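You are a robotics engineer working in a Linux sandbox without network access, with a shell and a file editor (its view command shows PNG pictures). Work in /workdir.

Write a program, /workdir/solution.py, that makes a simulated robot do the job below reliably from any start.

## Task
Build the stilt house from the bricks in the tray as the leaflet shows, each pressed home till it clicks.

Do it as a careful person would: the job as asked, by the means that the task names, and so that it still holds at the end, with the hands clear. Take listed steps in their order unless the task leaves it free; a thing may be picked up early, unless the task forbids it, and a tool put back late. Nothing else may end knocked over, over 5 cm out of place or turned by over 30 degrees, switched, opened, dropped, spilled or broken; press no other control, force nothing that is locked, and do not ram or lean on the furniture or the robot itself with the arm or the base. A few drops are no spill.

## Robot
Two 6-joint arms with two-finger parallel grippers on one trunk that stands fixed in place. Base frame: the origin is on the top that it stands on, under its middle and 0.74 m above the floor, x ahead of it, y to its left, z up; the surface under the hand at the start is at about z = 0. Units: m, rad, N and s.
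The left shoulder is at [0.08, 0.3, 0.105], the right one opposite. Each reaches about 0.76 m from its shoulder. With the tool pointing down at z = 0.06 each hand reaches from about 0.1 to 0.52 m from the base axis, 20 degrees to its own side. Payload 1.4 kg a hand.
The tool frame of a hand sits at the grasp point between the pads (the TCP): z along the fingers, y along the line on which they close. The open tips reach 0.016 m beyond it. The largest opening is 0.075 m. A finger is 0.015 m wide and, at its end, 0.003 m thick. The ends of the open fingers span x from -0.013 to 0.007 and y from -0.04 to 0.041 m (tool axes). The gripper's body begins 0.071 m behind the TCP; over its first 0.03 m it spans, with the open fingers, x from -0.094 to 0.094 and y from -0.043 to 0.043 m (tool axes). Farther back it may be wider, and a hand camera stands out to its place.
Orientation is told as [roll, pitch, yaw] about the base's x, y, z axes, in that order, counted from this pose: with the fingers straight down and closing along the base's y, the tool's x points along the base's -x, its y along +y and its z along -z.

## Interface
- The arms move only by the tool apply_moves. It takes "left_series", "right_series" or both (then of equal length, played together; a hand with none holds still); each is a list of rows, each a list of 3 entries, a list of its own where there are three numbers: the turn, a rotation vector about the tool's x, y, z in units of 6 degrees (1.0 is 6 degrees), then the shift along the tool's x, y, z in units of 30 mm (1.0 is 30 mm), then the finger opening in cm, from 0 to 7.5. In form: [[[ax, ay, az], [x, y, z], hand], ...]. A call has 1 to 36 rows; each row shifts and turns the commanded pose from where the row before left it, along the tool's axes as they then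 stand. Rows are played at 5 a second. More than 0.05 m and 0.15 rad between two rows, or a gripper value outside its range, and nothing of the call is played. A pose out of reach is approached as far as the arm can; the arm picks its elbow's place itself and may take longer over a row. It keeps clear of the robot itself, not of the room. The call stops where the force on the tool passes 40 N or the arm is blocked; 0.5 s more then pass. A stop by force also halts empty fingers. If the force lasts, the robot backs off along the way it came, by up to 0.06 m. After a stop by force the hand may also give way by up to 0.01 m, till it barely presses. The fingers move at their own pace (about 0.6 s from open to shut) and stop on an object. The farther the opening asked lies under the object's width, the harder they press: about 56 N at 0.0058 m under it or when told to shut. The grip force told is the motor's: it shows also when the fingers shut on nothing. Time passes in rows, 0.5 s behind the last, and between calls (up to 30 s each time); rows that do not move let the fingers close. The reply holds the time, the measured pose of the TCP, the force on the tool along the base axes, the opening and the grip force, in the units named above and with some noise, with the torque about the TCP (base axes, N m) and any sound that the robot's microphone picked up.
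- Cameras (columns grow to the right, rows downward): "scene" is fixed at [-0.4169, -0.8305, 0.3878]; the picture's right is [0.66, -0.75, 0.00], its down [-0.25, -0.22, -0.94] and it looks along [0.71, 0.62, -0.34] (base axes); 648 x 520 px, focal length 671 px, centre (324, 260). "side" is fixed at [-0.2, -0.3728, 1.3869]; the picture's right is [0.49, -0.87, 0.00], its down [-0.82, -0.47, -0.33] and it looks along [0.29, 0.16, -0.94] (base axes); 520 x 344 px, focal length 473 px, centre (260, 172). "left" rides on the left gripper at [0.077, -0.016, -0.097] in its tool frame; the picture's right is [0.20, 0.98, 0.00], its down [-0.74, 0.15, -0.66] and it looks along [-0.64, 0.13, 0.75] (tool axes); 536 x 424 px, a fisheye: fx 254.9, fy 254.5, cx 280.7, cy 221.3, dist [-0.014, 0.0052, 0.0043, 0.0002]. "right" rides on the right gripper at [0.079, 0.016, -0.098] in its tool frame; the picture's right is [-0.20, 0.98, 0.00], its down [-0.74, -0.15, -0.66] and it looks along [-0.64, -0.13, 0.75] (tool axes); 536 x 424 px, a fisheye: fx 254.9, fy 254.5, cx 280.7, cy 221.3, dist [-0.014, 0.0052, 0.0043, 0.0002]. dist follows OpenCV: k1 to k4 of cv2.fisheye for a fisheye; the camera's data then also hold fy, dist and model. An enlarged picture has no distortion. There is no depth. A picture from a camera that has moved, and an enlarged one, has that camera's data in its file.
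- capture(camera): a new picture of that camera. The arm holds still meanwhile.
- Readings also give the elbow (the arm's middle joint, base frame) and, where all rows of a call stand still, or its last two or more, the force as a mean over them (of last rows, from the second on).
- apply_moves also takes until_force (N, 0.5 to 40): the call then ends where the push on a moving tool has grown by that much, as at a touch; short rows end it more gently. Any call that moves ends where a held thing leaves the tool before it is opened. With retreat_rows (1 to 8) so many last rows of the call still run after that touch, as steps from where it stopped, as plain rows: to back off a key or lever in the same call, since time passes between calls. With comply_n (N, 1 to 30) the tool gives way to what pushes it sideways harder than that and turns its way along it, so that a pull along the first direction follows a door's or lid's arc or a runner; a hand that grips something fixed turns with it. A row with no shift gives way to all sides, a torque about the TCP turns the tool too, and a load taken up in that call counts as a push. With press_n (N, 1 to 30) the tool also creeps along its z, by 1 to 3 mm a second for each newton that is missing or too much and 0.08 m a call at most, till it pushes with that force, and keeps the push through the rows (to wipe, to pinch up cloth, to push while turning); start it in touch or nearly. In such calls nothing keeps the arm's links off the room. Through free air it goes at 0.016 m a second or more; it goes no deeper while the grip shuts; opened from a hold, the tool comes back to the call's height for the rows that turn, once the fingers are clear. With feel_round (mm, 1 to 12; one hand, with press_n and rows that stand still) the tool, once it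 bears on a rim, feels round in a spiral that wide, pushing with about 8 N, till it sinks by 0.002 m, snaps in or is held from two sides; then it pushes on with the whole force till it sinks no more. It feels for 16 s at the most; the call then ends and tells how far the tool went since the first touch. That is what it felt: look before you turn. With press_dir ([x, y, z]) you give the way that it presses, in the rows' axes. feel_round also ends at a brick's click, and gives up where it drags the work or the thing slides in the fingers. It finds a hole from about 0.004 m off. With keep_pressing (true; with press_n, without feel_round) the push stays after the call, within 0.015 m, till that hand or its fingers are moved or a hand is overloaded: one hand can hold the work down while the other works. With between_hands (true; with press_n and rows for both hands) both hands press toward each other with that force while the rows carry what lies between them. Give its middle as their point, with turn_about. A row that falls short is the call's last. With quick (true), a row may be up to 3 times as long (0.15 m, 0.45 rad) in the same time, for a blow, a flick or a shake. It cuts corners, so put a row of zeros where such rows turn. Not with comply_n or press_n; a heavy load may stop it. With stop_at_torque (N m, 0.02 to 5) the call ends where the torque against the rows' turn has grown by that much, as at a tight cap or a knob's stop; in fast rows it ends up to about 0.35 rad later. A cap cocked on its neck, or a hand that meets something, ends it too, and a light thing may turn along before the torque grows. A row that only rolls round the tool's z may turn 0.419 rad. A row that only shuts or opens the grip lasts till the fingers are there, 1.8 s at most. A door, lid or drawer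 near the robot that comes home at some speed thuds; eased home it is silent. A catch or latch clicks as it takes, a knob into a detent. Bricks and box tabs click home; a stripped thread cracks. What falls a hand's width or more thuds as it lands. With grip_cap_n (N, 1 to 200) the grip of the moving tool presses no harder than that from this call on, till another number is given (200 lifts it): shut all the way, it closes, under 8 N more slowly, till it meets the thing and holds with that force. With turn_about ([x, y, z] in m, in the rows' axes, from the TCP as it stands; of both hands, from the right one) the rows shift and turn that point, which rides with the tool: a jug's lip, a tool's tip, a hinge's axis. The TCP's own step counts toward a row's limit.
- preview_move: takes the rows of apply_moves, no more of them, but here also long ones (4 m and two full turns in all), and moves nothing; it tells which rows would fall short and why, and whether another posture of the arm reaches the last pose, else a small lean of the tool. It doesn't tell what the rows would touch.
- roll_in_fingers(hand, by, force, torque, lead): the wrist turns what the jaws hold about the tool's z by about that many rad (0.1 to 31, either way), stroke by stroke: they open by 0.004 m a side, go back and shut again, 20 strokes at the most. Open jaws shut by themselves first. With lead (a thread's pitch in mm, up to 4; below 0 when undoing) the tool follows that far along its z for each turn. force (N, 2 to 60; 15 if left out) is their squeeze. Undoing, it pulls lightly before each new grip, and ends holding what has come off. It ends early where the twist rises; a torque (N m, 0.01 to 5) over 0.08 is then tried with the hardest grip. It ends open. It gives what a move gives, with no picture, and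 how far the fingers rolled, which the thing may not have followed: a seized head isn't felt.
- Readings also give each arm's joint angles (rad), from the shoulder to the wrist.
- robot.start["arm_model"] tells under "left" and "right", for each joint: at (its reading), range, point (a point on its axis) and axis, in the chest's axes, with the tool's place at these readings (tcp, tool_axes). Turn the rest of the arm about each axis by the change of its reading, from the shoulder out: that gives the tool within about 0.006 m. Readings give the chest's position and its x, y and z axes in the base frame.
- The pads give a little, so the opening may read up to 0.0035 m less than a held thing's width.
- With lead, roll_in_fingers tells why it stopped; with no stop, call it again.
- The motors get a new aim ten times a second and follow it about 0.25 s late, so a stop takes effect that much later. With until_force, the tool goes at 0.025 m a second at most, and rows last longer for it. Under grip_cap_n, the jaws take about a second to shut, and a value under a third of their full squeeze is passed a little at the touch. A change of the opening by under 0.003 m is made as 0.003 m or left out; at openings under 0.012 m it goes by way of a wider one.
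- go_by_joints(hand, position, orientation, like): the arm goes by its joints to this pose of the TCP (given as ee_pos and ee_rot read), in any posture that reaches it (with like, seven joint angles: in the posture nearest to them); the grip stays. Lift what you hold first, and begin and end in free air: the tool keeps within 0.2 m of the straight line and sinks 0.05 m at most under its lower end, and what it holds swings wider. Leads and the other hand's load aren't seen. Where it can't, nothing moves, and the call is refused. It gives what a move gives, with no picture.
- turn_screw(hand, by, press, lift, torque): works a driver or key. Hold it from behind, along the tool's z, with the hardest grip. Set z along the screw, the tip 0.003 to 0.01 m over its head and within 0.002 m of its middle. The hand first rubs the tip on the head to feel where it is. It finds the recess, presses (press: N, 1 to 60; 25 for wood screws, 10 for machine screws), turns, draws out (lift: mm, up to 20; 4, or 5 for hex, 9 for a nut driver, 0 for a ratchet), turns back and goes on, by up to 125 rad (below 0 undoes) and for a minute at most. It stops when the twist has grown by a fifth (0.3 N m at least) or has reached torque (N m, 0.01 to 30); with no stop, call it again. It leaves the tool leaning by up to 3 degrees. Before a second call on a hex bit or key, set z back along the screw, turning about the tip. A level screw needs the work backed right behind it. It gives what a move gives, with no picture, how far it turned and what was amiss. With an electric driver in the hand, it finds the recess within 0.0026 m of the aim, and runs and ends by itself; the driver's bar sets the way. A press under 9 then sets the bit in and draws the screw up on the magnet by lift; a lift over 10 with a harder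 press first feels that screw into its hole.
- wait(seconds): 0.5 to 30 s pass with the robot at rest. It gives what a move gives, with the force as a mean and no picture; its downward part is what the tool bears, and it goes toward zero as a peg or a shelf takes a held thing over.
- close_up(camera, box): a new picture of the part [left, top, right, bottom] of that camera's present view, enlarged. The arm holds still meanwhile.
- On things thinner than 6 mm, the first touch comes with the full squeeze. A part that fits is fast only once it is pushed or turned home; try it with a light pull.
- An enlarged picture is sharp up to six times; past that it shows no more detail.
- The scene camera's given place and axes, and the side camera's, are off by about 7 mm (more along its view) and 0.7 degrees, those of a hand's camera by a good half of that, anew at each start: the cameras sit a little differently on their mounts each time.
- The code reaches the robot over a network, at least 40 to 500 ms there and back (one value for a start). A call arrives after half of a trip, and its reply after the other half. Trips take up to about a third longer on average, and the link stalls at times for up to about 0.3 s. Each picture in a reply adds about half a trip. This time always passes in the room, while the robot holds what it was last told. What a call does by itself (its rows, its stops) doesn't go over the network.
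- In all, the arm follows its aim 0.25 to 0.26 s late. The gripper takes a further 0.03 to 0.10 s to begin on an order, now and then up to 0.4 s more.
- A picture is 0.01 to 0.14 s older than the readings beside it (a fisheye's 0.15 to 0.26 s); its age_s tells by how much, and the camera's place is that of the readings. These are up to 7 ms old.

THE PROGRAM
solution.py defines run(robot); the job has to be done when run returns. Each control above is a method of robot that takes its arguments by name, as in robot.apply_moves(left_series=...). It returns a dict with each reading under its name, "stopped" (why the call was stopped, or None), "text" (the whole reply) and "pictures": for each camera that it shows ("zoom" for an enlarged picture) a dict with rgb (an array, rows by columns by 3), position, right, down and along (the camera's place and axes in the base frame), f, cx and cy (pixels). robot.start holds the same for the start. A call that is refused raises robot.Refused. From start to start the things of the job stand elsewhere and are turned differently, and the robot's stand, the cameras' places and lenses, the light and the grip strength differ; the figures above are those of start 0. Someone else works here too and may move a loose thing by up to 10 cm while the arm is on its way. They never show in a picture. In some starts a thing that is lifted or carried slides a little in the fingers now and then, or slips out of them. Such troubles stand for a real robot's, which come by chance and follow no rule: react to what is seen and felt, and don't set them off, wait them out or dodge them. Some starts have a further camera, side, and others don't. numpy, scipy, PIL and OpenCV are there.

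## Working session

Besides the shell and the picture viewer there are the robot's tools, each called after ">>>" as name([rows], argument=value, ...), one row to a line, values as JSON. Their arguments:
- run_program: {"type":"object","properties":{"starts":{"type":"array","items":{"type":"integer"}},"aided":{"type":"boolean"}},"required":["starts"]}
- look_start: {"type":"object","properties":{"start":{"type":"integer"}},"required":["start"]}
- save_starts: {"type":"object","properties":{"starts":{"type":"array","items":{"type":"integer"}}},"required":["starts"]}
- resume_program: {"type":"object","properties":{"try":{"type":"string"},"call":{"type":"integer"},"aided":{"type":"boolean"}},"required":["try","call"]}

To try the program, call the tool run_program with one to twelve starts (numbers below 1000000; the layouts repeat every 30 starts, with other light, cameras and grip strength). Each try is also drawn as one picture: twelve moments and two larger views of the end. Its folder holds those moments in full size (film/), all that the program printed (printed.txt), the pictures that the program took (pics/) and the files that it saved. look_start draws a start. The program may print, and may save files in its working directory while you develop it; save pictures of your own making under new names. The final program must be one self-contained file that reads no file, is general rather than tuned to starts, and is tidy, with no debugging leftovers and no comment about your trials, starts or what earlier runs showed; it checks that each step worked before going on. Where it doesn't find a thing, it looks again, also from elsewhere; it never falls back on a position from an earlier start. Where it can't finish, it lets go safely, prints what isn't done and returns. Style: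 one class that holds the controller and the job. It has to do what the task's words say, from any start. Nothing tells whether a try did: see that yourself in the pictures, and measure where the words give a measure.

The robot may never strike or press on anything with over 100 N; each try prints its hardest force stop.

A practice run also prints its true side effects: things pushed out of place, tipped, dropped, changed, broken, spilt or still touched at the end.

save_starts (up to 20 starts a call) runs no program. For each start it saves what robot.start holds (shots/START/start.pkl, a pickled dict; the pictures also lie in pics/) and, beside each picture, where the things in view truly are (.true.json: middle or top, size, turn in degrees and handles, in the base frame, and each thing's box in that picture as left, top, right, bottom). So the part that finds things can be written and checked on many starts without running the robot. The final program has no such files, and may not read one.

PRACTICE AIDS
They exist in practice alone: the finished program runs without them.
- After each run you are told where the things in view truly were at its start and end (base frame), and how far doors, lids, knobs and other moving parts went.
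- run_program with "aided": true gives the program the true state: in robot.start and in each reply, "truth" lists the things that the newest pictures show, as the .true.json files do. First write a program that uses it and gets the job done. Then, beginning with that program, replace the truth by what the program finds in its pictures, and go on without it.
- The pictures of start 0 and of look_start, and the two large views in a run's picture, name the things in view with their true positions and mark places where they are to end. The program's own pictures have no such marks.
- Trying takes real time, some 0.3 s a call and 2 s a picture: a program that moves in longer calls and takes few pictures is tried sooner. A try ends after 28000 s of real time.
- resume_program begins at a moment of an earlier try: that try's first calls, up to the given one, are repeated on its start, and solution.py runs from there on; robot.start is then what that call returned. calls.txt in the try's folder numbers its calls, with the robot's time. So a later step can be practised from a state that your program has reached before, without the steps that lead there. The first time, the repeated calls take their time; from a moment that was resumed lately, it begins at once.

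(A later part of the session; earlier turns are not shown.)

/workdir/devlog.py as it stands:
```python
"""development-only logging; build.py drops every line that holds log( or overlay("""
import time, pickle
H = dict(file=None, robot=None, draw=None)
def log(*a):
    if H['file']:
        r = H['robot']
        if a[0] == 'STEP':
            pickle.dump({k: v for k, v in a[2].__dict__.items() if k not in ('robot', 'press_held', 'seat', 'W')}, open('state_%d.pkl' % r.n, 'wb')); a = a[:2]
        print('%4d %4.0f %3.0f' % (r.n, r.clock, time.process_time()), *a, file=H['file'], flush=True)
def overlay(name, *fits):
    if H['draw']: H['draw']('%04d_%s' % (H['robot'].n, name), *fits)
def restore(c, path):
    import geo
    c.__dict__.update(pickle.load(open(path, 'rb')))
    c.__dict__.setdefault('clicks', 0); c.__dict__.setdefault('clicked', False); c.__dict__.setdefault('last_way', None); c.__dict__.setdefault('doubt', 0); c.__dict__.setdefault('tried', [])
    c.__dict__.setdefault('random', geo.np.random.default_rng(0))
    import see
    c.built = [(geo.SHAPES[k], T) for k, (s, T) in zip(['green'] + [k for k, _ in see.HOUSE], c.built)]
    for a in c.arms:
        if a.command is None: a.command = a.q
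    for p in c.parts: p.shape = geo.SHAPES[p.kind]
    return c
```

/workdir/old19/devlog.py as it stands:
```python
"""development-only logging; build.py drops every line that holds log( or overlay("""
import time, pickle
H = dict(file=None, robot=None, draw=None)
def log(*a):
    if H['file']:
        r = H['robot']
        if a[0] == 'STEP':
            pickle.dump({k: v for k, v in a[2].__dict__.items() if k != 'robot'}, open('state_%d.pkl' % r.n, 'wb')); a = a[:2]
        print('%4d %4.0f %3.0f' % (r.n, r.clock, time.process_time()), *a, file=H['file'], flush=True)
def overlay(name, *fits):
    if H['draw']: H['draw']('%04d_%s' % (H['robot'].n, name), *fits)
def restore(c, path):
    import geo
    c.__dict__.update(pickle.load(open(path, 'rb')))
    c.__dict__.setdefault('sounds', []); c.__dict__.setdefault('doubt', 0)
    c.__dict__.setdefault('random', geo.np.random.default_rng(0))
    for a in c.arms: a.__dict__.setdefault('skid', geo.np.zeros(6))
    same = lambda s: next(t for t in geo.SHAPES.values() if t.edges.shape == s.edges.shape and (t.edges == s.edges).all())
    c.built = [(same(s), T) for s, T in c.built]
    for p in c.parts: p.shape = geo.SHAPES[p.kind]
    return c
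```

```bash
cd /workdir && cat body.py
```

```text
from arm import *
from devlog import log, overlay


def line(side, a, b):
    """Joint angles along the straight way of the tool from one posture to another."""
    A, B = forward(side, a), forward(side, b)
    step = gap(A, B)
    way = [backward(side, A @ nudge(step * t)) for t in np.linspace(0, 1, 3 + int(norm(step[3:]) / 0.006))]
    return sweep(a, b) if any(q is None for q in way) else np.array(way)


def sweep(a, b):
    return np.linspace(a, b, 3 + int(np.abs(b - a).max() / 0.03))


def timed(side, way, pace):
    """A way's postures row by row, with a soft start and end."""
    poses = [forward(side, q) for q in way]
    steps = np.array([gap(a, b) for a, b in zip(poses, poses[1:])])
    run = np.r_[0, np.cumsum(np.maximum(norm(steps[:, :3]) / 0.125, norm(steps[:, 3:]) / 0.04) / pace + 1e-9)]
    for count in range(1, 999):
        i = np.arange(count) + 0.5
        done = np.cumsum(np.minimum(1, np.minimum(i / 1.5, i[::-1] / 2.5)))
        if done[-1] >= run[-1]:
            return np.array([np.interp(done * run[-1] / done[-1], run, angles) for angles in way.T]).T


def model_edges(pieces):
    return np.vstack([moved_edges(place, shape.edges) for shape, place in pieces])


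def on_plane(T, eye, z):
    """A pose moved along the line of sight to a height."""
    return shift(*(T[:3, 3] - eye) * (z - T[2, 3]) / (T[2, 3] - eye[2])) @ T


def placed(pieces, T):
    return [(shape, T @ place) for shape, place in pieces]


class Controller:
    def __init__(self, robot):
        self.robot, self.clicks, self.clicked, self.random = robot, 0, False, np.random.default_rng(0)
        self.arms = self.right, self.left = [self.make_arm(*a) for a in (("right", 1), ("left", -1))]

    def make_arm(self, name, side):
        start = self.robot.start
        tool, lens = read_tool(start, name), start["pictures"][name]
        mount, q = inverse(tool) @ read_camera(lens), backward(side, tool)
        return NS(name=name, side=side, q=q, command=q, commanded=tool, lag=LAG.copy(), lean=np.zeros(6),
                  opening=0.075, width=0.075, held=None, lens=lens, points=hand_points(side), told_mount=mount, mount=mount,
                  errors=ERROR_GUESS, stand=stand(side, ERROR_GUESS), sightings=[])

    # ------------------------------------------------------------ moving

    def call(self, control, **arguments):
        reply = getattr(self.robot, control)(**arguments)
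        for arm in self.arms:
            if arm.name + "_ee_pos" in reply:
                q = backward(arm.side, read_tool(reply, arm.name))
                arm.q = np.delete(reply[arm.name + "_joint angles"], 2) if joint_room(q) < 0 else q
                arm.width = reply[arm.name + "_width"]
        self.reply = reply
        for sound, count in (("click", 1), ("pop", -1)):
            if sound in reply.get("heard", ""):
                self.clicks, self.clicked = self.clicks + count, count > 0
        return reply

    def resync(self, arm):
        """Put the commanded pose, which a stop leaves unknown, where the hand is."""
        tool = forward(arm.side, arm.q)
        R = tool[:3, :3] @ DOWN
        angles = [np.arctan2(R[2, 1], R[2, 2]), -np.arcsin(R[2, 0]), heading(R)]
        arm.command, arm.commanded, arm.lean = arm.q, tool, np.zeros(6)
        with suppress(self.robot.Refused):
            self.call("go_by_joints", hand=arm.name, position=tool[:3, 3].tolist(), orientation=[float(a) for a in angles])

    def play(self, arm, commands):
        """Command these postures, one a row."""
        rows = []
        for q in commands:
            start = arm.commanded
            whole = gap(start, forward(arm.side, q))
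            count = int(max(norm(whole[:3]) / 0.148, norm(whole[3:]) / 0.049)) + 1
            for part in np.arange(1, count + 1) / count:
                step = np.round(gap(arm.commanded, start @ nudge(whole * part)) / GRAIN) * GRAIN
                rows.append([(step[:3] / np.radians(6)).tolist(), (step[3:] / 0.03).tolist(), float(100 * arm.opening)])
                arm.commanded = arm.commanded @ nudge(step)
        for i in range(0, len(rows), 36):
            reply = self.call("apply_moves", **{arm.name + "_series": rows[i:i + 36]})
            if reply["stopped"] or any("out of reach" in key for key in reply):
                log('   stopped', reply['stopped'], [reply[key] for key in reply if 'out of reach' in key])
                self.resync(arm)
                raise RuntimeError(f"the {arm.name} arm was stopped")
        arm.command = commands[-1]

    def follow(self, arm, ways, pace=1.0, hold=0, then=()):
        """Go along ways and then further postures, leading each joint by what its friction holds it back."""
        commands, last = [], ways[0][0]
        for q in [q for way in ways for q in timed(arm.side, way, pace)] + list(then):
            arm.lean = np.where(np.abs(q - last) > 3e-4, np.where(q > last, arm.lag[1], arm.lag[0]), arm.lean)
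            commands.append(np.clip(q + arm.lean, JOINT_RANGE[0] + 0.01, JOINT_RANGE[1] - 0.01))
            last = q
        self.play(arm, commands + commands[-1:] * hold)

    def learn_lag(self, arm):
        """Learn from the end of a move through free air how far each joint stays behind."""
        joints = (arm.lean > arm.lag.mean(0)).astype(int), range(6)
        arm.lag[joints] += 0.6 * (arm.command - arm.q - arm.lag[joints])
        arm.lag = np.clip(arm.lag, LAG - 0.018, LAG + 0.018)

    def grip(self, arm, opening):
        arm.opening = float(np.clip(opening, 0, 0.075))
        self.play(arm, [arm.command] * 2)

    def tool(self, arm):
        return true_tool(arm.side, arm.q, arm.errors)

    # ------------------------------------------------------------ seeing

    def look(self, arm, centre, radius):
        """An enlarged picture of a ball in the room, or None if that is out of view."""
        aim = apply(inverse(self.tool(arm) @ arm.mount), centre)
        middle, half = project(arm.lens, aim), max(45, 1.05 * arm.lens["f"] * np.arctan(radius / norm(aim)))
        size = arm.lens["rgb"].shape[1::-1]
        if (middle < 10).any() or (middle + 10 > size).any():
            return None
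        box = np.clip([middle - half, middle + half], 0, size).ravel()
        picture = self.robot.close_up(camera=arm.name, box=box.tolist())["pictures"]["zoom"]
        return self.view_of(arm, picture)

    def view_of(self, arm, picture):
        q = backward(arm.side, read_camera(picture) @ inverse(arm.told_mount))
        tool = true_tool(arm.side, q, arm.errors)
        return NS(picture=picture, q=q, tool=tool, camera=tool @ arm.mount @ nudge(arm.errors[10:16]),
                  hand=[(solid, tool) for solid in finger_solids(arm.width)])

    def fit(self, view, pieces, guess, spread, reach, turns=(0,), others=(), centre=None, radius=None, depths=(0,)):
        """Find a model of (shape, pose) pieces within reach of a guessed pose, turned by one of turns."""
        edges = model_edges(pieces)
        if centre is None:
            middle = (edges[:, :3].min(0) + edges[:, :3].max(0)) / 2
            centre, radius = apply(guess, middle), norm(edges[:, :3] - middle).max() + 0.003
        ray = view.camera[:3, 3] - centre
        sharp = view.picture["f"] / norm(ray)

        def seen(patch, T):
            return seen_edges(patch, edges, T, view.hand + list(others) + placed(pieces, T))

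        patch = make_patch(view, centre, radius + reach, min(2000, 180 / (radius + reach), 1.5 * sharp))
        found = []
        for turn in turns:
            T = guess @ pose(rz(turn))
            e = seen(patch, T)
            found += [(*slide(patch, e, shift(*ray * depth) @ T, reach), e) for depth in depths if len(e) > 20]
        if reach > 0.02:
            again = [on_plane(T, view.camera[:3, 3], guess[2, 3]) for _, T, _ in sorted(found, key=lambda a: -a[0])[:8]]
            found = [(*slide(patch, e, T, reach), e) for T in again for e in [seen(patch, T)] if len(e) > 20]
        fits = []
        for _, T, e in sorted(found, key=lambda a: -a[0])[:3]:
            prior = guess @ pose(rz(heading(inverse(guess) @ T))) if len(turns) > 3 else guess
            fits.append((refine([(patch, e)], T, prior, spread), prior))
        if not fits:
            return NS(T=guess, score=0, count=0)
        best, prior = max(fits, key=lambda f: f[0].score)
        patch = make_patch(view, apply(best.T @ inverse(guess), centre), radius, min(3500, 300 / radius, 1.5 * sharp))
        e = seen(patch, best.T)
        if len(e) < 20:
            return NS(T=guess, score=0, count=0)
        best = refine([(patch, e)], best.T, prior, spread)
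        best.patch, best.edges = patch, e
        return best

    def best_row(self, view, pieces, fit, spread, others):
        """The best of a fit and those that are a row of studs aside from it, which look much alike."""
        axes = PITCH * (fit.T @ pieces[0][1])[:3, :2].T
        aside = max((self.fit(view, pieces, shift(*step) @ fit.T, spread, 0.002, others=others) for step in (*axes, *-axes)),
                    key=lambda other: other.score)
        log('   rows %.2f %.2f' % (fit.score, aside.score), fit.count, aside.count)
        return aside if aside.score > 1.08 * fit.score and aside.count > 0.8 * fit.count else fit

    def find_mount(self, arm):
        """Find where the camera truly sits from how it sees the fingers."""
        sights = []
        for opening in (0.04, 0.075):
            self.grip(arm, opening)
            self.play(arm, [arm.command])
            view = self.look(arm, apply(self.tool(arm), (0, 0, -0.005)), 0.06)
            patch = make_patch(NS(picture=view.picture, camera=arm.told_mount), (0, 0, 0), 0.06, 3000)
            sights.append((patch, seen_edges(patch, finger_edges(arm.width), EYE, [])))
        ray = arm.told_mount[:3, 3] / norm(arm.told_mount[:3, 3])
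        starts = sorted((slide(*sight, shift(*ray * depth), 0.014) for sight in sights
                         for depth in np.linspace(-0.012, 0.012, 13)), key=lambda a: -a[0])
        fit = max((refine(sights, T, EYE, [0.007] * 3 + [0.005] * 3) for _, T in starts[:5]), key=lambda f: f.score)
        arm.mount = inverse(fit.T) @ arm.told_mount
        log('mount %.2f' % fit.score, gap(arm.told_mount, arm.mount) * 1e3)
        return fit.score

    def calibrate(self, arm, base, loose):
        """Fit the arm's errors, and the base plate's pose, to all sightings of that plate."""
        def plate(x):
            return base @ pose(rz(x[22]), (x[23], x[24], 0))

        def misses(x):
            mount, out = arm.mount @ nudge(x[10:16]), []
            for q, X in arm.sightings:
                miss = gap(plate(x), true_tool(arm.side, q, x) @ mount @ X)
                miss = miss / np.repeat((0.012, 0.003), 3) / norm(X[:3, 3])
                out.append(miss / (1 + (miss / 3) ** 2) ** 0.35)
            return np.r_[np.ravel(out), (x[:22] - ERROR_GUESS) / ERROR_SPREAD, x[22:] / (5 * loose, loose, loose)]

        x = least_squares(misses, np.r_[arm.errors, 0, 0, 0], x_scale=0.01, ftol=1e-4).x
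        arm.errors, arm.stand = x[:22], stand(arm.side, x)
        return plate(x)
```

```bash
cd /workdir && sed -n 1,330p job.py
```

```text
from plan import *

# Poses for looking round: bearing from the arm's foot (toward the middle), distance, height and outward lean.
SURVEY = [(-55, 0.2, 0.15, 0), (0, 0.2, 0.15, 0), (55, 0.2, 0.15, 0), (42, 0.3, 0.18, 15), (0, 0.3, 0.18, 15), (-45, 0.3, 0.18, 15)]
FAR_SURVEY = [(bearing, 0.42, 0.2, 38) for bearing in (-60, -30, 0, 30)] + [(85, 0.18, 0.16, 0), (-95, 0.2, 0.16, 0)]
# Views of the base plate for learning an arm's errors: distance, roll, outward lean and sideward lean.
LESSONS = [(0.23, 0, 0, 0), (0.22, 70, 0, 0), (0.25, 20, 25, 15), (0.22, -70, 0, 0), (0.2, -15, -8, -12)]
# A turn of three joints that leaves the fingertips nearly where they are.
SWING = np.array([0.022, 0, 0, 0, 0.04, 0.045])
DROP = 0.018
MOST_AIM = np.repeat((0.03, 0.006), 3)
ON_HOUSE = (0.004, 0.004, 0.03, 0.01, 0.01, 0.003)
TILTED = (0.04, 0.04, 0.03, 0.01, 0.01, 0.006)
ON_FLOOR = (0.002, 0.002, 0.1, 0.02, 0.02, 0.002)


class Builder(Planner):
    # ------------------------------------------------------------ getting about

    def polar(self, arm, degrees, distance, height, lean):
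        turn = rz(arm.side * np.radians(degrees))
        return joints_for(arm, pose(turn @ ry(-np.radians(lean)) @ DOWN, foot(arm.side) + turn @ (distance, 0, height)))

    def routes(self, arm, goal):
        """Postures by which to go from here to a goal, the simplest first."""
        def raised(q, rise):
            return [self.above(arm, true_tool(arm.side, q, arm.errors), rise)] if rise else []

        ends, near = (arm.q, goal), self.polar(arm, 0, 0.19, 0.17, 5)
        for rise, draw_in in ((0, 0), (0.025, 0), (0.05, 0), (0.08, 0), (0, 1), (0.04, 1), (0.12, 0), (0.08, 1)):
            a, b = (raised(q, rise) + [np.r_[q[0], near[1:5], q[5]]] * draw_in for q in ends)
            yield a + b[::-1]
        for i in range(400):
            a, b = (raised(q, 0.03 * (i % 2)) for q in ends)
            via = self.random.uniform(np.minimum(*ends), np.maximum(*ends)) + self.random.normal(0, 0.15 + i / 1500, 6)
            if joint_room(via) > 0.03:
                yield a + [via] + b

    def travel(self, arm, goal):
        """Go to a posture through free air, over or round what stands in the way."""
        solids = self.things() + [(CLUTTER, EYE)]
        need = min(0.009, self.room(arm, arm.q, solids), self.room(arm, goal, solids)) - 0.0015
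        for route in self.routes(arm, goal):
            ways = list(map(sweep, [arm.q] + route, route + [goal]))
            if all(self.room(arm, q, solids) > need for way in [route] + ways for q in way):
                return self.follow(arm, ways, hold=1)
        raise RuntimeError("there is no free way")

    def column(self, arm, T, aside=(0, 0, 0)):
        """Postures from T up to where the hand can travel; they give way to one side as they rise."""
        solids, way = self.things() + [(CLUTTER, EYE)], []
        for rise in np.arange(0, 0.17, 0.005):
            way.append(self.above(arm, shift(*np.multiply(aside, min(2.5, rise / DROP))) @ T, rise))
            if rise > DROP and self.room(arm, way[-1], solids) > 0.009:
                break
        return np.array(way)

    def rise(self, arm, aside=(0, 0, 0)):
        self.follow(arm, [self.column(arm, self.tool(arm), aside)], pace=0.5, hold=1)

    def park(self, arm):
        goal = self.polar(arm, *SURVEY[0])
        if np.abs(goal - arm.q).max() > 0.2:
            self.travel(arm, goal)

    def use(self, arm):
        """Get the other arm out of this one's way."""
        self.park(self.left if arm is self.right else self.right)

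    def viewpoint(self, arm, point, distance, roll=0, lean=0, sideward=0):
        """A posture from which the camera sees a point clear of the fingers, as near to the asked one as can be."""
        solids = self.things() + [(CLUTTER, EYE)]
        for away in distance + np.arange(0, 0.25, 0.04):
            for more in sorted(range(-24, 46, 6), key=abs):
                R = rz(bearing(arm, point)) @ ry(-np.radians(lean + more)) @ rx(np.radians(sideward)) @ rz(np.radians(roll)) @ DOWN
                q = self.posture(arm, pose(R, point - R @ (away * np.array([-0.29, 0, 0.957]) + arm.mount[:3, 3])))
                if q is not None and self.room(arm, q, solids, 0.03) > 0.02:
                    return q
        raise RuntimeError("a place can't be seen")

    def way_down(self, arm, T):
        """How to come down to T with nothing brushed and every joint kept running: a sideward start and a swing."""
        goal, solids, ways = self.above(arm, T, 0), self.things(), []
        upward = np.clip((self.above(arm, T, DROP) - goal) / 0.01, -1, 1)
        for turn in heading(self.base) + np.arange(8) * np.pi / 4:
            aside = 0.005 * rz(turn)[:, 0]
            beside = self.room(arm, self.above(arm, shift(*aside) @ T, 0.003), solids, 0.004)
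            for sign in (1, -1):
                run = self.above(arm, shift(*aside) @ T, DROP) + sign * SWING - goal
                rooms = [self.room(arm, goal + part * run, solids, 0.004) for part in (1, 0.7, 0.4, 0.2)] + [beside]
                running = np.minimum(np.abs(run) / 0.025, 1) + 1.5 * np.minimum(0, np.sign(run) * upward)
                ways.append(NS(aside=aside, run=run, merit=running.sum() + 1000 * sum(rooms) + 3000 * min(0, *rooms)))
        return max(ways, key=lambda way: way.merit)

    def descend(self, arm, T, down, deeper=0):
        """Come down to T, and straight on, in one even move in which friction holds each joint back by a known amount."""
        goal, lifted = self.above(arm, T, 0), self.above(arm, self.tool(arm), 0.004)
        if self.tool(arm)[2, 3] > T[2, 3]:
            lifted = arm.q
        back = np.vstack([line(arm.side, arm.q, lifted), line(arm.side, lifted, goal + down.run)])
        rest = np.linspace(goal, self.above(arm, T, -deeper), 3 + int(deeper / 0.008))[1:]
        self.follow(arm, [back], 0.6, 1, [goal + part * down.run for part in (0.95, 0.62, 0.3, 0.06)] + list(rest))

    def rehearse(self, arm, T, down):
        """Come down to a pose in free air till the arm's friction is known well enough to hit it."""
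        for _ in range(3):
            self.descend(arm, T, down)
            off = gap(T, self.tool(arm))
            log('   rehearse', off * 1e3)
            if norm(off[3:]) < 0.009:
                self.learn_lag(arm)
            if norm(off[3:]) < 0.002 and norm(off[:3]) < 0.015:
                return

    def push(self, arm, T, point, force):
        """Hold the tool at T while it pushes down through a point in the room."""
        q = self.above(arm, T, 0)
        lead = force * leverage(arm.side, q, apply(inverse(T), point)) * GIVE
        arm.lean = arm.lag.mean(0) + np.clip(lead / 0.02, -1, 1) * np.ptp(arm.lag, axis=0) / 2
        with suppress(RuntimeError):
            self.play(arm, [*np.linspace(arm.command, q + lead + arm.lean, 4)[1:], q + lead + arm.lean])
        log('   push', force, self.reply.get('heard'), self.reply[arm.name + '_ft_force'], self.reply[arm.name + '_torque'], 'tilt', gap(T, self.tool(arm)) * 1e3)
        return self.reply[arm.name + "_ft_force"][2]

    # ------------------------------------------------------------ getting ready

    def tour(self, arm, stops):
        """Go to each of these poses for looking round that can be reached."""
        self.use(arm)
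        arm.opening = 0
        for stop in stops:
            with suppress(RuntimeError):
                self.travel(arm, self.polar(arm, *stop))
                yield

    def sight_base(self, arm):
        """Find the bare base plate from here: the view and the fit."""
        wide = self.snapshot(arm)
        for _, rough in green_patches(wide)[:2]:
            view = self.look(arm, rough[:3, 3], 0.115) or wide
            for outline, guess in green_patches(view)[:1]:
                guess = fit_outline(view, SHAPES["green"], outline, guess)
                fit = self.fit(view, self.built[:1], guess, [0.04] * 3 + [0.01] * 3, 0.005, depths=(-0.03, -0.015, 0, 0.015, 0.03))
                log('   sight %.2f' % fit.score, (fit.T[:3, 3] * 1e3).round(), gap(guess, fit.T) * 1e3)
                overlay('sight', fit)
                if fit.score > 0.38:
                    return view, fit
        raise RuntimeError("the base plate can't be seen")

    def learn_arm(self, arm, point):
        """Learn an arm's errors from views of the base plate, which lies near a point."""
        base, arm.opening, arm.sightings = self.base, 0.075, []
        for lesson in LESSONS if arm is self.right else LESSONS[::2]:
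            with suppress(RuntimeError):
                self.travel(arm, self.viewpoint(arm, point, *lesson))
                view, fit = self.sight_base(arm)
                if base is None or arm is self.right and norm((fit.T - base)[:2, 3]) > 0.025:
                    base, arm.sightings = pose(rz(heading(fit.T)), (*fit.T[:2, 3], TRAY)), []
                T = min(alike(SHAPES["green"], fit.T), key=lambda T: norm(gap(base, T)[:3]))
                arm.sightings.append((view.q, inverse(view.camera) @ T))
                base = self.calibrate(arm, base, 0.05 if arm is self.right else 1e-4)
                point = base[:3, 3]
        log('errors', arm.name, len(arm.sightings), (arm.errors * 1e3).round(1), point * 1e3)
        if arm is self.right:
            self.base = base

    def find_house(self, arm):
        """Look for the house from above, round where it was."""
        self.use(arm)
        for distance, roll, turned in ((0.24, 0, 45), (0.3, 50, 45), (0.34, -50, 180)):
            with suppress(RuntimeError):
                self.travel(arm, self.viewpoint(arm, self.base[:3, 3], distance, roll))
                view, held = self.snapshot(arm), self.carried(arm)
                green = [on_level(view, outline, 0.01)[:, :2] for outline in blobs(greens(view, held + [(LEAFLET, self.tray)]), 100)]
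                green = [points for points in green if norm(points.mean(0) - self.base[:2, 3]) < 0.18]
                middle = cv2.minAreaRect(np.vstack(green).astype(np.float32))[0] if green else self.base[:2, 3]
                view = self.look(arm, (*middle, 0.02), 0.14) or view
                turns = np.radians(np.arange(-turned, turned, 3))
                fit = self.fit(view, self.built, pose(rz(heading(self.base)), (*middle, TRAY)), ON_HOUSE, 0.03, turns, held)
                fit = self.best_row(view, self.built, fit, ON_HOUSE, held)
                log('   house %.2f' % fit.score, gap(self.base, fit.T) * 1e3)
                overlay('house', fit)
                if fit.score > 0.35:
                    self.base = levelled(fit.T)
                    return
        raise RuntimeError("the house can't be found")

    def look_round(self, arms, stops):
        for arm in arms:
            for _ in self.tour(arm, stops):
                self.scan(arm)
        log('parts', [(p.kind, *(p.T[:2, 3] * 1e3).round().astype(int).tolist(), round(float(p.score), 2), round(float(p.T[2, 2]))) for p in self.parts])

    def get_ready(self):
        pictures = []
        for arm in self.arms:
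            self.resync(arm)
        for arm in self.arms[::-1]:
            self.use(arm)
            for stop in SURVEY:
                self.travel(arm, self.polar(arm, *stop))
                if self.find_mount(arm) > 0.5:
                    break
            pictures += [(arm, self.snapshot(arm).picture) for _ in self.tour(arm, SURVEY)]
        seen = [guess[:3, 3] for picture in pictures for _, guess in green_patches(self.view_of(*picture))[:1]]
        for point in sorted(seen, key=lambda p: sum(min(norm(p - other), 0.05) for other in seen)):
            if len(self.right.sightings) < 3:
                self.learn_arm(self.right, point)
        if self.base is None:
            raise RuntimeError("the base plate can't be found")
        self.tray = find_tray([self.view_of(*picture) for picture in pictures], self.base[:3, 3])
        for _ in range(3):
            point = self.base[:3, 3]
            self.use(self.left)
            self.learn_arm(self.left, point)
            self.find_house(self.right)
            if norm(self.base[:3, 3] - point) < 0.008:
                break
        self.tray = find_tray([self.view_of(*picture) for picture in pictures], self.base[:3, 3])
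        log('tray', self.tray[:2, 3] * 1e3, np.degrees(heading(self.tray)))
        self.look_round(self.arms[::-1], SURVEY)
        self.choose_front()

    # ------------------------------------------------------------ taking and setting down

    def locate(self, arm, part, reach):
        """Find a loose part exactly from close by."""
        rest = pose(part.T[:3, :3], (0, 0, part.T[2, 3] - lowest(part.shape, part.T)))
        guess, others = part.T @ inverse(rest), self.house() + self.loose(part)
        view = self.look(arm, apply(part.T, part.shape.centre), norm(part.shape.half) + reach + 0.018)
        fit = view and self.fit_rest(view, part.shape, rest, guess, ON_FLOOR, reach, np.radians((-5, 0, 5)), others)
        side = fit and self.best_side(view, part.shape, fit, others)
        turned = side is not fit
        if fit and reach > 0.012 and upright(rest):
            fit = self.best_row(view, [(part.shape, rest)], fit, ON_FLOOR, others)
        if turned and side.score > max(0.35, fit.score):
            part.T = side.T @ side.rest
            raise RuntimeError(f"the {part.kind} part lies the other way round")
        if not fit or fit.score < 0.25:
            self.forget(part)
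            raise RuntimeError(f"the {part.kind} part isn't where it was")
        log('   locate %.2f' % fit.score, gap(guess, fit.T) * 1e3)
        overlay('locate', fit)
        part.T = levelled(fit.T @ rest) if upright(part.T) else fit.T @ rest

    def take(self, plan):
        arm, part, grip = plan.arm, plan.part, plan.grip
        self.use(arm)
        arm.opening = plan.opening
        self.travel(arm, self.column(arm, part.T @ grip.T)[-1])
        self.scan(arm, 0.3)
        if not any(other is part for other in self.parts):
            raise RuntimeError(f"the {part.kind} part has gone")
        self.locate(arm, part, 0.014)
        how = self.way_to_take(arm, part, grip)
        if not how:
            raise RuntimeError(f"the {part.kind} part can't be taken that way")
        arm.opening = how.opening
        self.follow(arm, [line(arm.side, arm.q, self.above(arm, part.T @ grip.T, 0.025))], pace=0.6, hold=1)
        self.locate(arm, part, 0.01)
        T = part.T @ grip.T
        clear = apply(part.T, part.shape.corners)[:, 2].max() + 0.003 - apply(T, (0, 0, TIP))[2]
        over = shift(z=clear) @ T
        down = self.way_down(arm, over)
        self.rehearse(arm, over, down)
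        for _ in range(3 if grip.on_studs else 1):
            off = self.reach_down(arm, over, down, clear)
            with suppress(RuntimeError):
                self.grip(arm, 0)
            log('   width %.1f of %.1f' % (arm.width * 1e3, grip.width * 1e3), self.reply[arm.name + '_grasp_force'])
            wider = arm.width + 0.001 - grip.width
            if abs(wider) < 0.003:
                taken = nudge(off * (0, 1, 0, 1, 0, 1)) @ inverse(grip.T)
                arm.held = NS(part=part, kind=part.kind, shape=part.shape, T=taken, taken=taken, width=grip.width, farther=0)
                self.forget(part)
                return self.rise(arm)
            self.grip(arm, how.opening)
            clear -= 0.0014 * np.sign(wider)
        raise RuntimeError(f"the {part.kind} part isn't between the fingers")

    def reach_down(self, arm, over, down, depth):
        """Bring the open fingers down to a depth under a pose; tells by how much they fall short of it."""
        deeper = depth
        for _ in range(3):
            self.descend(arm, over, down, deeper)
            off = gap(self.tool(arm), shift(z=-depth) @ over)
            log('   at grip', off * 1e3)
            if abs(off[5]) > 0.006:
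                raise RuntimeError("the fingers don't get down round a part")
            if abs(off[5]) < 0.0014 and abs(off[3]) < 0.0025:
                break
            deeper += 0.7 * off[5]
        return off

    def holds(self, arm):
        return bool(arm.held and abs(arm.width + 0.001 - arm.held.width) < 0.003)

    def check_grip(self, arm):
        if not self.holds(arm):
            raise RuntimeError(f"the {arm.held.kind} part has slipped out")

    def carried(self, arm):
        return [(arm.held.shape, self.tool(arm) @ arm.held.T)] if arm.held else []

    def check_held(self, arm, view):
        """Find how the held part sits in the fingers."""
        held = arm.held
        self.check_grip(arm)
        roll = 0.03 if held.shape.window else 0.004
        pieces, spread = [(held.shape, held.taken)], (roll, 0.1, 0.01, 0.01, 0.002, 0.01)
        fit = self.fit(view, pieces, view.tool, spread, 0.008, others=self.house())
        if held.shape.height == PLATE:
            fit = self.best_row(view, pieces, fit, spread, self.house())
        if fit.score < 0.2:
            raise RuntimeError(f"the {held.kind} part can't be seen in the fingers")
        slid = gap(view.tool, fit.T)
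        if abs(slid[1]) * np.ptp(apply(held.taken, held.shape.corners)[:, 0]) < 0.002:
            fit.T = refine([(fit.patch, fit.edges)], fit.T, view.tool, (roll / 2, 0.001, 0.003, 0.01, 0.002, 0.01), (2, 2)).T
        held.T = inverse(view.tool) @ fit.T @ held.taken
        held.ray = apply(held.T, held.shape.centre) - arm.mount[:3, 3]
        held.T = shift(*held.ray * held.farther) @ held.T
        log('   held %.2f' % fit.score, np.r_[slid[:3], gap(view.tool, fit.T)[3:]] * 1e3)
        overlay('held', fit)

    def let_go(self, arm, opening):
        """Open the fingers and draw them up; if something stops them, they first rise with the least gap."""
        width, arm.held = arm.held.width, None
        self.grip(arm, opening)
        if arm.width < opening - 0.0015:
            log('   wedged', arm.width)
```

```bash
cd /workdir && sed -n 330,624p job.py
```

```text
            log('   wedged', arm.width)
            self.grip(arm, width + 0.0004)
            self.follow(arm, [line(arm.side, arm.q, self.above(arm, self.tool(arm), 0.005))], pace=0.2, hold=1)
            self.grip(arm, opening)
        self.rise(arm)

    def set_down(self, plan):
        arm, held = plan.arm, plan.arm.held
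        self.travel(arm, self.column(arm, plan.spot @ inverse(held.T))[-1])
        with suppress(RuntimeError):
            self.check_held(arm, self.look(arm, apply(self.tool(arm) @ held.T, held.shape.centre), 0.07))
        self.check_grip(arm)
        T = shift(z=0.003) @ plan.spot @ inverse(held.T)
        self.descend(arm, T, self.way_down(arm, T), 0.005)
        held.part.T = settled(held.shape, plan.spot)
        self.parts.append(held.part)
        self.let_go(arm, plan.release)

    # ------------------------------------------------------------ building

    def fit_house(self, view, centre, radius, reach, others=()):
        """Find the house round a point of it: standing as it did, or else tilted, or else shifted and turned."""
        level, fit = levelled(self.base), NS(score=-1)
        for below, guess, spread, wide, turns in ((0, level, ON_HOUSE, reach, (0,)), (0.38, self.base, TILTED, reach, (0,)),
                                                  (0.33, level, ON_HOUSE, 0.025, np.radians(np.arange(-12, 13, 3)))):
            if fit.score < below:
                other = self.fit(view, self.built, guess, spread, wide, turns, others, centre, radius)
                fit = other if other.score > 1.12 * fit.score else fit
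        fit.moved = gap(self.base, fit.T)[2:] * 1e3
        if fit.score > 0.27:
            self.base = fit.T
        return fit

    def measure(self, arm, place, reach=0.004, anew=False):
        """The turn and shift by which the held part is off its place; anew also finds how it sits in the fingers."""
        held = arm.held
        self.check_grip(arm)
        centre = (apply(self.base @ place, (0, 0, 0)) + apply(self.tool(arm) @ held.T, held.shape.centre)) / 2
        radius = max(0.06, norm(held.shape.half) + 0.025)
        view = self.look(arm, centre, radius + 0.008)
        if anew:
            self.check_held(arm, view)
        house = self.fit_house(view, centre, radius, reach, [(held.shape, view.tool @ held.T)])
        overlay('measure', house)
        if house.score <= 0.27:
            raise RuntimeError("the house isn't where it was")
        off = gap(self.base @ place, view.tool @ held.T)
        log('   measure %.2f' % house.score, 'off', off * 1e3, 'level %.1f' % (self.level(held.shape, place, off) * 1e3), 'F%.0f' % self.reply[arm.name + '_ft_force'][2], 'house', house.moved)
        return off

    def studs_under(self, shape, place):
        """The feet of the studs that a part at its place sits on, in its frame."""
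        studs = np.vstack([apply(inverse(place) @ T, np.c_[s.studs, np.full(len(s.studs), s.height)]) for s, T in self.built])
        return studs[(np.abs(studs) < (*shape.half, 0.001)).all(1)]

    def level(self, shape, place, off):
        """How high a part that is off its place by so much is over the tops of its studs."""
        return apply(nudge(off), self.studs_under(shape, place))[:, 2].min() - STUD_HEIGHT

    def press(self, arm, T, point, studs, sunk=lambda: True):
        """Push through a point with growing force till a part on so many studs clicks or isn't sunk over them.

        With enough force for these studs the hand also bears to each side in turn, which levels the part.
        """
        pushes = [(force, turn) for force in FORCES for turn in ((0, 1, 5, 3, 7) if force > 6 + 2 * studs else (0,))]
        for force, turn in pushes:
            aside = shift(*0.0045 * (turn > 0) * rz(heading(self.base) + turn * np.pi / 4)[:, 0]) @ T
            felt = self.push(arm, aside, point, force)
            if self.clicked or turn == 0 and (felt > HARDEST or force > 2 * studs and not sunk()):
                break
        self.push(arm, aside, point, 0)

    def press_held(self, arm, place, level):
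        """Press the held part in from this level; tells whether it is home, and whether it has sunk at all."""
        base, held = self.base, arm.held
        studs, levels, low = self.studs_under(held.shape, place), [1.0], max(-0.0008, level - 0.001)

        def sunk():
            levels.append(self.level(held.shape, place, self.measure(arm, place)))
            return levels[-1] < low

        self.press(arm, base @ place @ shift(z=0.001) @ inverse(held.T), apply(base @ place, studs.mean(0)), len(studs), sunk)
        self.base = base
        home = self.clicked or levels[-1] < -0.003 and self.measure(arm, place, anew=True)[5] < 0.002
        return home, min(levels) < low

    def press_with_tips(self, arm, way):
        """Press a part of the house with the fingertips, if they have room on it."""
        shape, R, studs = way.shape, way.grip.T[:3, :3], self.studs_under(way.shape, way.place)
        top = (*(shape.studs if shape.slope else studs).mean(0)[:2], shape.height + STUD_HEIGHT)
        top = (0.003, 0, 0.0175) if shape is SHAPES["red"] else top
        opening = 0 if shape.window and abs(R[1, 1]) > 0.5 else 0.013
        T = self.base @ way.place @ pose(R, top - TIP * R[:, 2])
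        over = shift(z=0.004) @ T
        if clearance(self.hand_at(arm, over, opening), self.house()) > 0:
            self.grip(arm, opening)
            self.travel(arm, self.column(arm, over)[-1])
            self.descend(arm, over, self.way_down(arm, over), 0.004)
            self.clicked = False
            self.press(arm, T, apply(self.base @ way.place, top), len(studs))
            self.rise(arm)

    def inspect(self, arm, shape, place):
        """How high a part that has been let go stands over its place; it is far if it isn't there."""
        centre, radius = apply(self.base @ place, shape.centre), max(0.06, norm(shape.half) + 0.025)
        view = self.look(arm, centre, radius + 0.015)
        house = self.fit_house(view, centre, radius, 0.007)
        fit = self.fit(view, [(shape, EYE)], self.base @ place, (0.01, 0.01, 0.005, 0.001, 0.001, 0.003), 0.004, others=self.house()[:-1])
        log('   inspect %.2f %.2f' % (fit.score, house.score), gap(self.base @ place, fit.T) * 1e3, 'house', house.moved)
        overlay('inspect', fit, house)
        return gap(self.base @ place, fit.T)[5] if fit.score > 0.3 else 1.0

    def tool_for(self, way, height, aim=np.zeros(6)):
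        """The tool's pose with the held part at a height over its place."""
        return self.base @ way.place @ shift(z=height) @ nudge(aim) @ inverse(way.arm.held.T)

    def seat(self, way, down):
        """Set the held part lightly on its studs, anew till it sinks over them, and push it in; tells whether it is home.

        Each landing shows how the aim has to be mended. The first is made beside the place: resting
        on the studs, the part shows how far it is from the camera, which a picture tells least well.
        """
        arm, held, place = way.arm, way.arm.held, way.place
        soft, span = leverage(arm.side, arm.q, (0, 0, TIP)) ** 2 @ GIVE, norm(held.shape.studs).max()
        aim, off, odd = np.zeros(6), np.ones(6), 0
        for tries in range(12):
            beside = np.r_[0, 0, 0, down.aside @ (self.base @ place)[:3, :3]] * (tries == 0)
            self.descend(arm, self.tool_for(way, 0.005, aim + beside), down, 0.0006 + (4 + odd) * soft)
            landed = gap(self.base @ place, self.tool(arm) @ held.T) - beside
            before, off = off, self.measure(arm, place)
            level, miss = self.level(held.shape, place, off), norm(off[3:5]) + abs(off[2]) * span
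            aim = np.clip(aim - max(0.4, 0.9 - 0.2 * tries) * landed * (0, 0, 1, 1, 1, 0), -MOST_AIM, MOST_AIM)
            if self.clicked or tries and (level < -0.00055 and miss < 0.0018 or level < 0.0012 and miss < 0.0006):
                home, sunk = self.press_held(arm, place, level)
                if home or sunk:
                    return home
            elif abs(level) > 0.0042 or odd > 2:
                break
            elif tries and level > 0.0006 or norm((off - before)[3:5]) < 0.00015:
                odd += 1
                if self.caught(way):
                    return True
            else:
                step = -(0.5 if tries else 1) * level / (self.tool(arm)[2, :3] @ held.ray)
                held.T, held.farther, odd = shift(*held.ray * step) @ held.T, held.farther + step, 0
        return False

    def caught(self, way):
        """Lift the held part a little. If the house comes along, the part is over its studs: lower it again and press it in."""
        arm, base, start = way.arm, self.base, self.tool(way.arm)
        self.follow(arm, [line(arm.side, arm.q, self.above(arm, start, 0.014))], pace=0.2, hold=1)
        with suppress(RuntimeError):
            self.measure(arm, way.place, 0.012)
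            if norm(((self.base - base) @ way.place)[:3, 3]) < 0.006:
                return False
        self.base = base
        self.check_grip(arm)
        log('   caught')
        self.follow(arm, [line(arm.side, arm.q, self.above(arm, start, 0))], pace=0.2, hold=1)
        slid = self.measure(arm, way.place, 0.008) - gap(base @ way.place, start @ arm.held.T)
        if norm(slid[3:5]) > 0.0005 or slid[5] > 0.0007:
            return False
        studs = self.studs_under(way.shape, way.place)
        self.press(arm, shift(z=-0.002) @ start, apply(base @ way.place, studs.mean(0)), len(studs))
        return True

    def insert(self, way):
        arm, held = way.arm, way.arm.held
        down = self.way_down(arm, self.tool_for(way, 0.005))
        self.travel(arm, self.column(arm, self.tool_for(way, 0.005), down.aside)[-1])
        self.clicks, self.clicked = 0, False
        for _ in range(4):
            self.measure(arm, way.place, 0.012, anew=True)
            hands = [self.hand_at(arm, self.tool_for(way, 0), width) for width in (held.width, way.opening)]
            if clearance(np.vstack(hands), self.house()) < -0.0008:
                raise RuntimeError(f"the {held.kind} part sits badly in the fingers")
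            self.rehearse(arm, self.tool_for(way, 0.009), down)
            self.measure(arm, way.place)
            with suppress(RuntimeError):
                if self.seat(way, down):
                    return
            if self.clicked or self.caught(way):
                return
            self.rise(arm, down.aside)
        raise RuntimeError(f"the {held.kind} part doesn't go in")

    def set_in(self, way):
        """Build the held part in; if its click isn't heard, or something pops, press it and the part before it once more."""
        arm, held = way.arm, way.arm.held
        self.insert(way)
        self.built.append((held.shape, way.place))
        self.let_go(arm, way.opening)
        for pressed in (way, self.last_way or way, way, None):
            height = self.inspect(arm, held.shape, way.place)
            if not pressed or height > 0.005 or height < 0.0015 and self.clicks > 0:
                break
            self.press_with_tips(arm, pressed)
        self.base = levelled(self.base)
        log('SET', held.kind, self.clicks, '%.1f' % (height * 1e3))
        if self.clicks <= 0:
            if height > 0.0015:
                self.built.pop()
                raise RuntimeError(f"the {held.kind} part hasn't stayed in its place")
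            print(f"A {held.kind} part is in its place, but its click wasn't heard.")
        self.last_way = way

    def put_away(self, arm):
        """Set the held part, if there is one, down at a free spot."""
        held = arm.held
        if not held:
            return
        held.part.T = self.tool(arm) @ held.T
        grip = NS(T=inverse(held.T), width=held.width, on_studs=False)
        rest = centred(held.shape, settled(held.shape, held.part.T))
        plan = cheapest(self.moves(held.part, [NS(arm=arm, grip=grip, rest=rest, opening=0, cost=0)]))
        if not plan:
            raise RuntimeError("there is no room to set a part down")
        self.set_down(plan)

    def get_clear(self, arm):
        """Get the hand up from where a step has failed."""
        if not self.holds(arm):
            arm.held = None
        if self.room(arm, arm.q, self.things() + [(CLUTTER, EYE)]) < 0.006:
            self.rise(arm)

    def recover(self, arm):
        """After a failed step: get the hand clear and empty, and see how things stand where it was."""
        point = self.tool(arm)[:3, 3] * (1, 1, 0)
        self.get_clear(arm)
        self.resync(arm)
        self.find_house(self.right)
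        if not self.built[1:]:
            self.choose_front()
        self.use(arm)
        self.put_away(arm)
        arm.opening = 0
        for roll in (0, 60):
            self.travel(arm, self.viewpoint(arm, point, 0.2, roll))
            self.scan(arm)

    def add(self, kind, place):
        """Try, again and again, to get one part into its place; tells whether it is there."""
        searches, arm, failed = [SURVEY, FAR_SURVEY, SURVEY + FAR_SURVEY], self.right, False
        self.tried, self.doubt = [], 0
        for _ in range(14):
            try:
                if failed or arm.held:
                    failed = False
                    self.recover(arm)
                plan = self.plan_step(kind, place) or len(searches) < 3 and self.plan_clearing(kind, place)
                log('PLAN', kind, plan and (plan.part.kind, plan.arm.name, 'direct' if plan.way else plan.spot[:2, 3] * 1e3, plan.part.T[:2, 3] * 1e3, round(plan.cost, 1), 'lean %.0f' % np.degrees(np.arccos(-plan.grip.T[2, 2]))))
                if plan:
                    arm = plan.arm
                    self.tried.append((arm.name, plan.part.T[:3, 3]))
                    self.take(plan)
                    if plan.way:
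                        self.set_in(plan.way)
                        return True
                    self.set_down(plan)
                elif searches:
                    self.tried = []
                    if searches[0] is not FAR_SURVEY:
                        self.parts = []
                    self.look_round(self.arms[::-1], searches.pop(0))
                else:
                    break
            except (RuntimeError, self.robot.Refused) as trouble:
                log('TROUBLE', trouble, self.reply['stopped'], self.reply.get('heard'))
                failed, self.doubt = True, self.doubt + 0.5
        return False

    def finish(self):
        """Leave both hands empty and clear of the work."""
        for arm in self.arms:
            for step in [self.get_clear, self.put_away] * 2 + [self.get_clear, self.park]:
                with suppress(RuntimeError, self.robot.Refused):
                    step(arm)

    def build(self):
        try:
            self.get_ready()
        except (RuntimeError, self.robot.Refused) as trouble:
            print("The house isn't begun:", trouble)
            return self.finish()
        self.go_on()

    def go_on(self):
        for kind, place in HOUSE[len(self.built) - 1:]:
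            log('STEP', len(self.built), self)
            if not self.add(kind, place):
                break
        self.finish()
        left_over = [kind for kind, _ in HOUSE[len(self.built) - 1:]]
        print("Not built in: " + ", ".join(left_over) if left_over else "The house is built.")
```

```bash
cd /workdir && cat heard.py; grep -rhoE "heard[^}]{0,60}" runs/031*/calls.txt 2>/dev/null | sort | uniq -c | sort -rn | head; grep -hE "click|pop" runs/03[01]*/log.txt | grep -oE "(click|pop|thud)(, (click|pop|thud))*" | sort | uniq -c; cat devrun.py; cat ev.sh
```

```text
import pickle,sys,glob
for d in sorted(sum((glob.glob(f'/workdir/runs/{a}*') for a in sys.argv[1:]),[])):
    f=open(d+'/rec.pkl','rb'); pickle.load(f); n=0; out=[]
    while True:
        try: name,k,r=pickle.load(f)
        except EOFError: break
        n+=1
        if isinstance(r,dict) and r.get('heard'): out.append('%d%s:%s'%(n,'' if name=='apply_moves' else '('+name+')',r['heard'].replace('click','c')))
    print(d[-3:],' '.join(out))
    113 click
      2 click, pop
      1 pop
      1 pop, click
import sys; sys.path.insert(0,'/workdir')
import os; os.environ['OMP_NUM_THREADS']=os.environ['OPENBLAS_NUM_THREADS']='1'
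from job import *; import dev, devlog, traceback, glob, pickle
cv2.setNumThreads(1)
def state_for(start):
    c=[]
    for f in glob.glob('/workdir/runs/*/log.txt'):
        for l in open(f):
            w=l.split()
            if len(w)==5 and w[3]=='STEP' and abs(float(w[1])-start['clock'])<3:
                p=f[:-7]+'state_%s.pkl'%w[0]
                if os.path.exists(p):
                    q=pickle.load(open(p,'rb'))['right'].q
                    c.append((round(float(norm(q-np.delete(start['right_joint angles'],2))),2),p))
    return min(c)[1]
def job(c): c.go_on()
def run(robot):
    r=dev.Rec(robot); devlog.H.update(file=dev.LOG,robot=r,draw=dev.overlay)
    try:
        if robot.start['clock']>5:
            p=state_for(robot.start); log('RESUME',p)
            c=Builder.__new__(Builder); c.robot=r; job(devlog.restore(c,p))
        else: Builder(r).build()
    except BaseException: log(traceback.format_exc())
    log('END')
#!/bin/bash
# ev.sh run [n] : plan/trouble/set events
grep "PLAN\|TROUBLE\|SET\|Traceback\|Error" runs/$1/log.txt | sed 's/array//g; s/np.float64//g; s/ None//g; s/[][(),'"'"']//g; s/\.[0-9][0-9] / /g; s/PLAN [a-z]* //' | awk '{$2="";$3="";print}' | tr -s ' ' | cut -c1-90 | head -${2:-200}
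```

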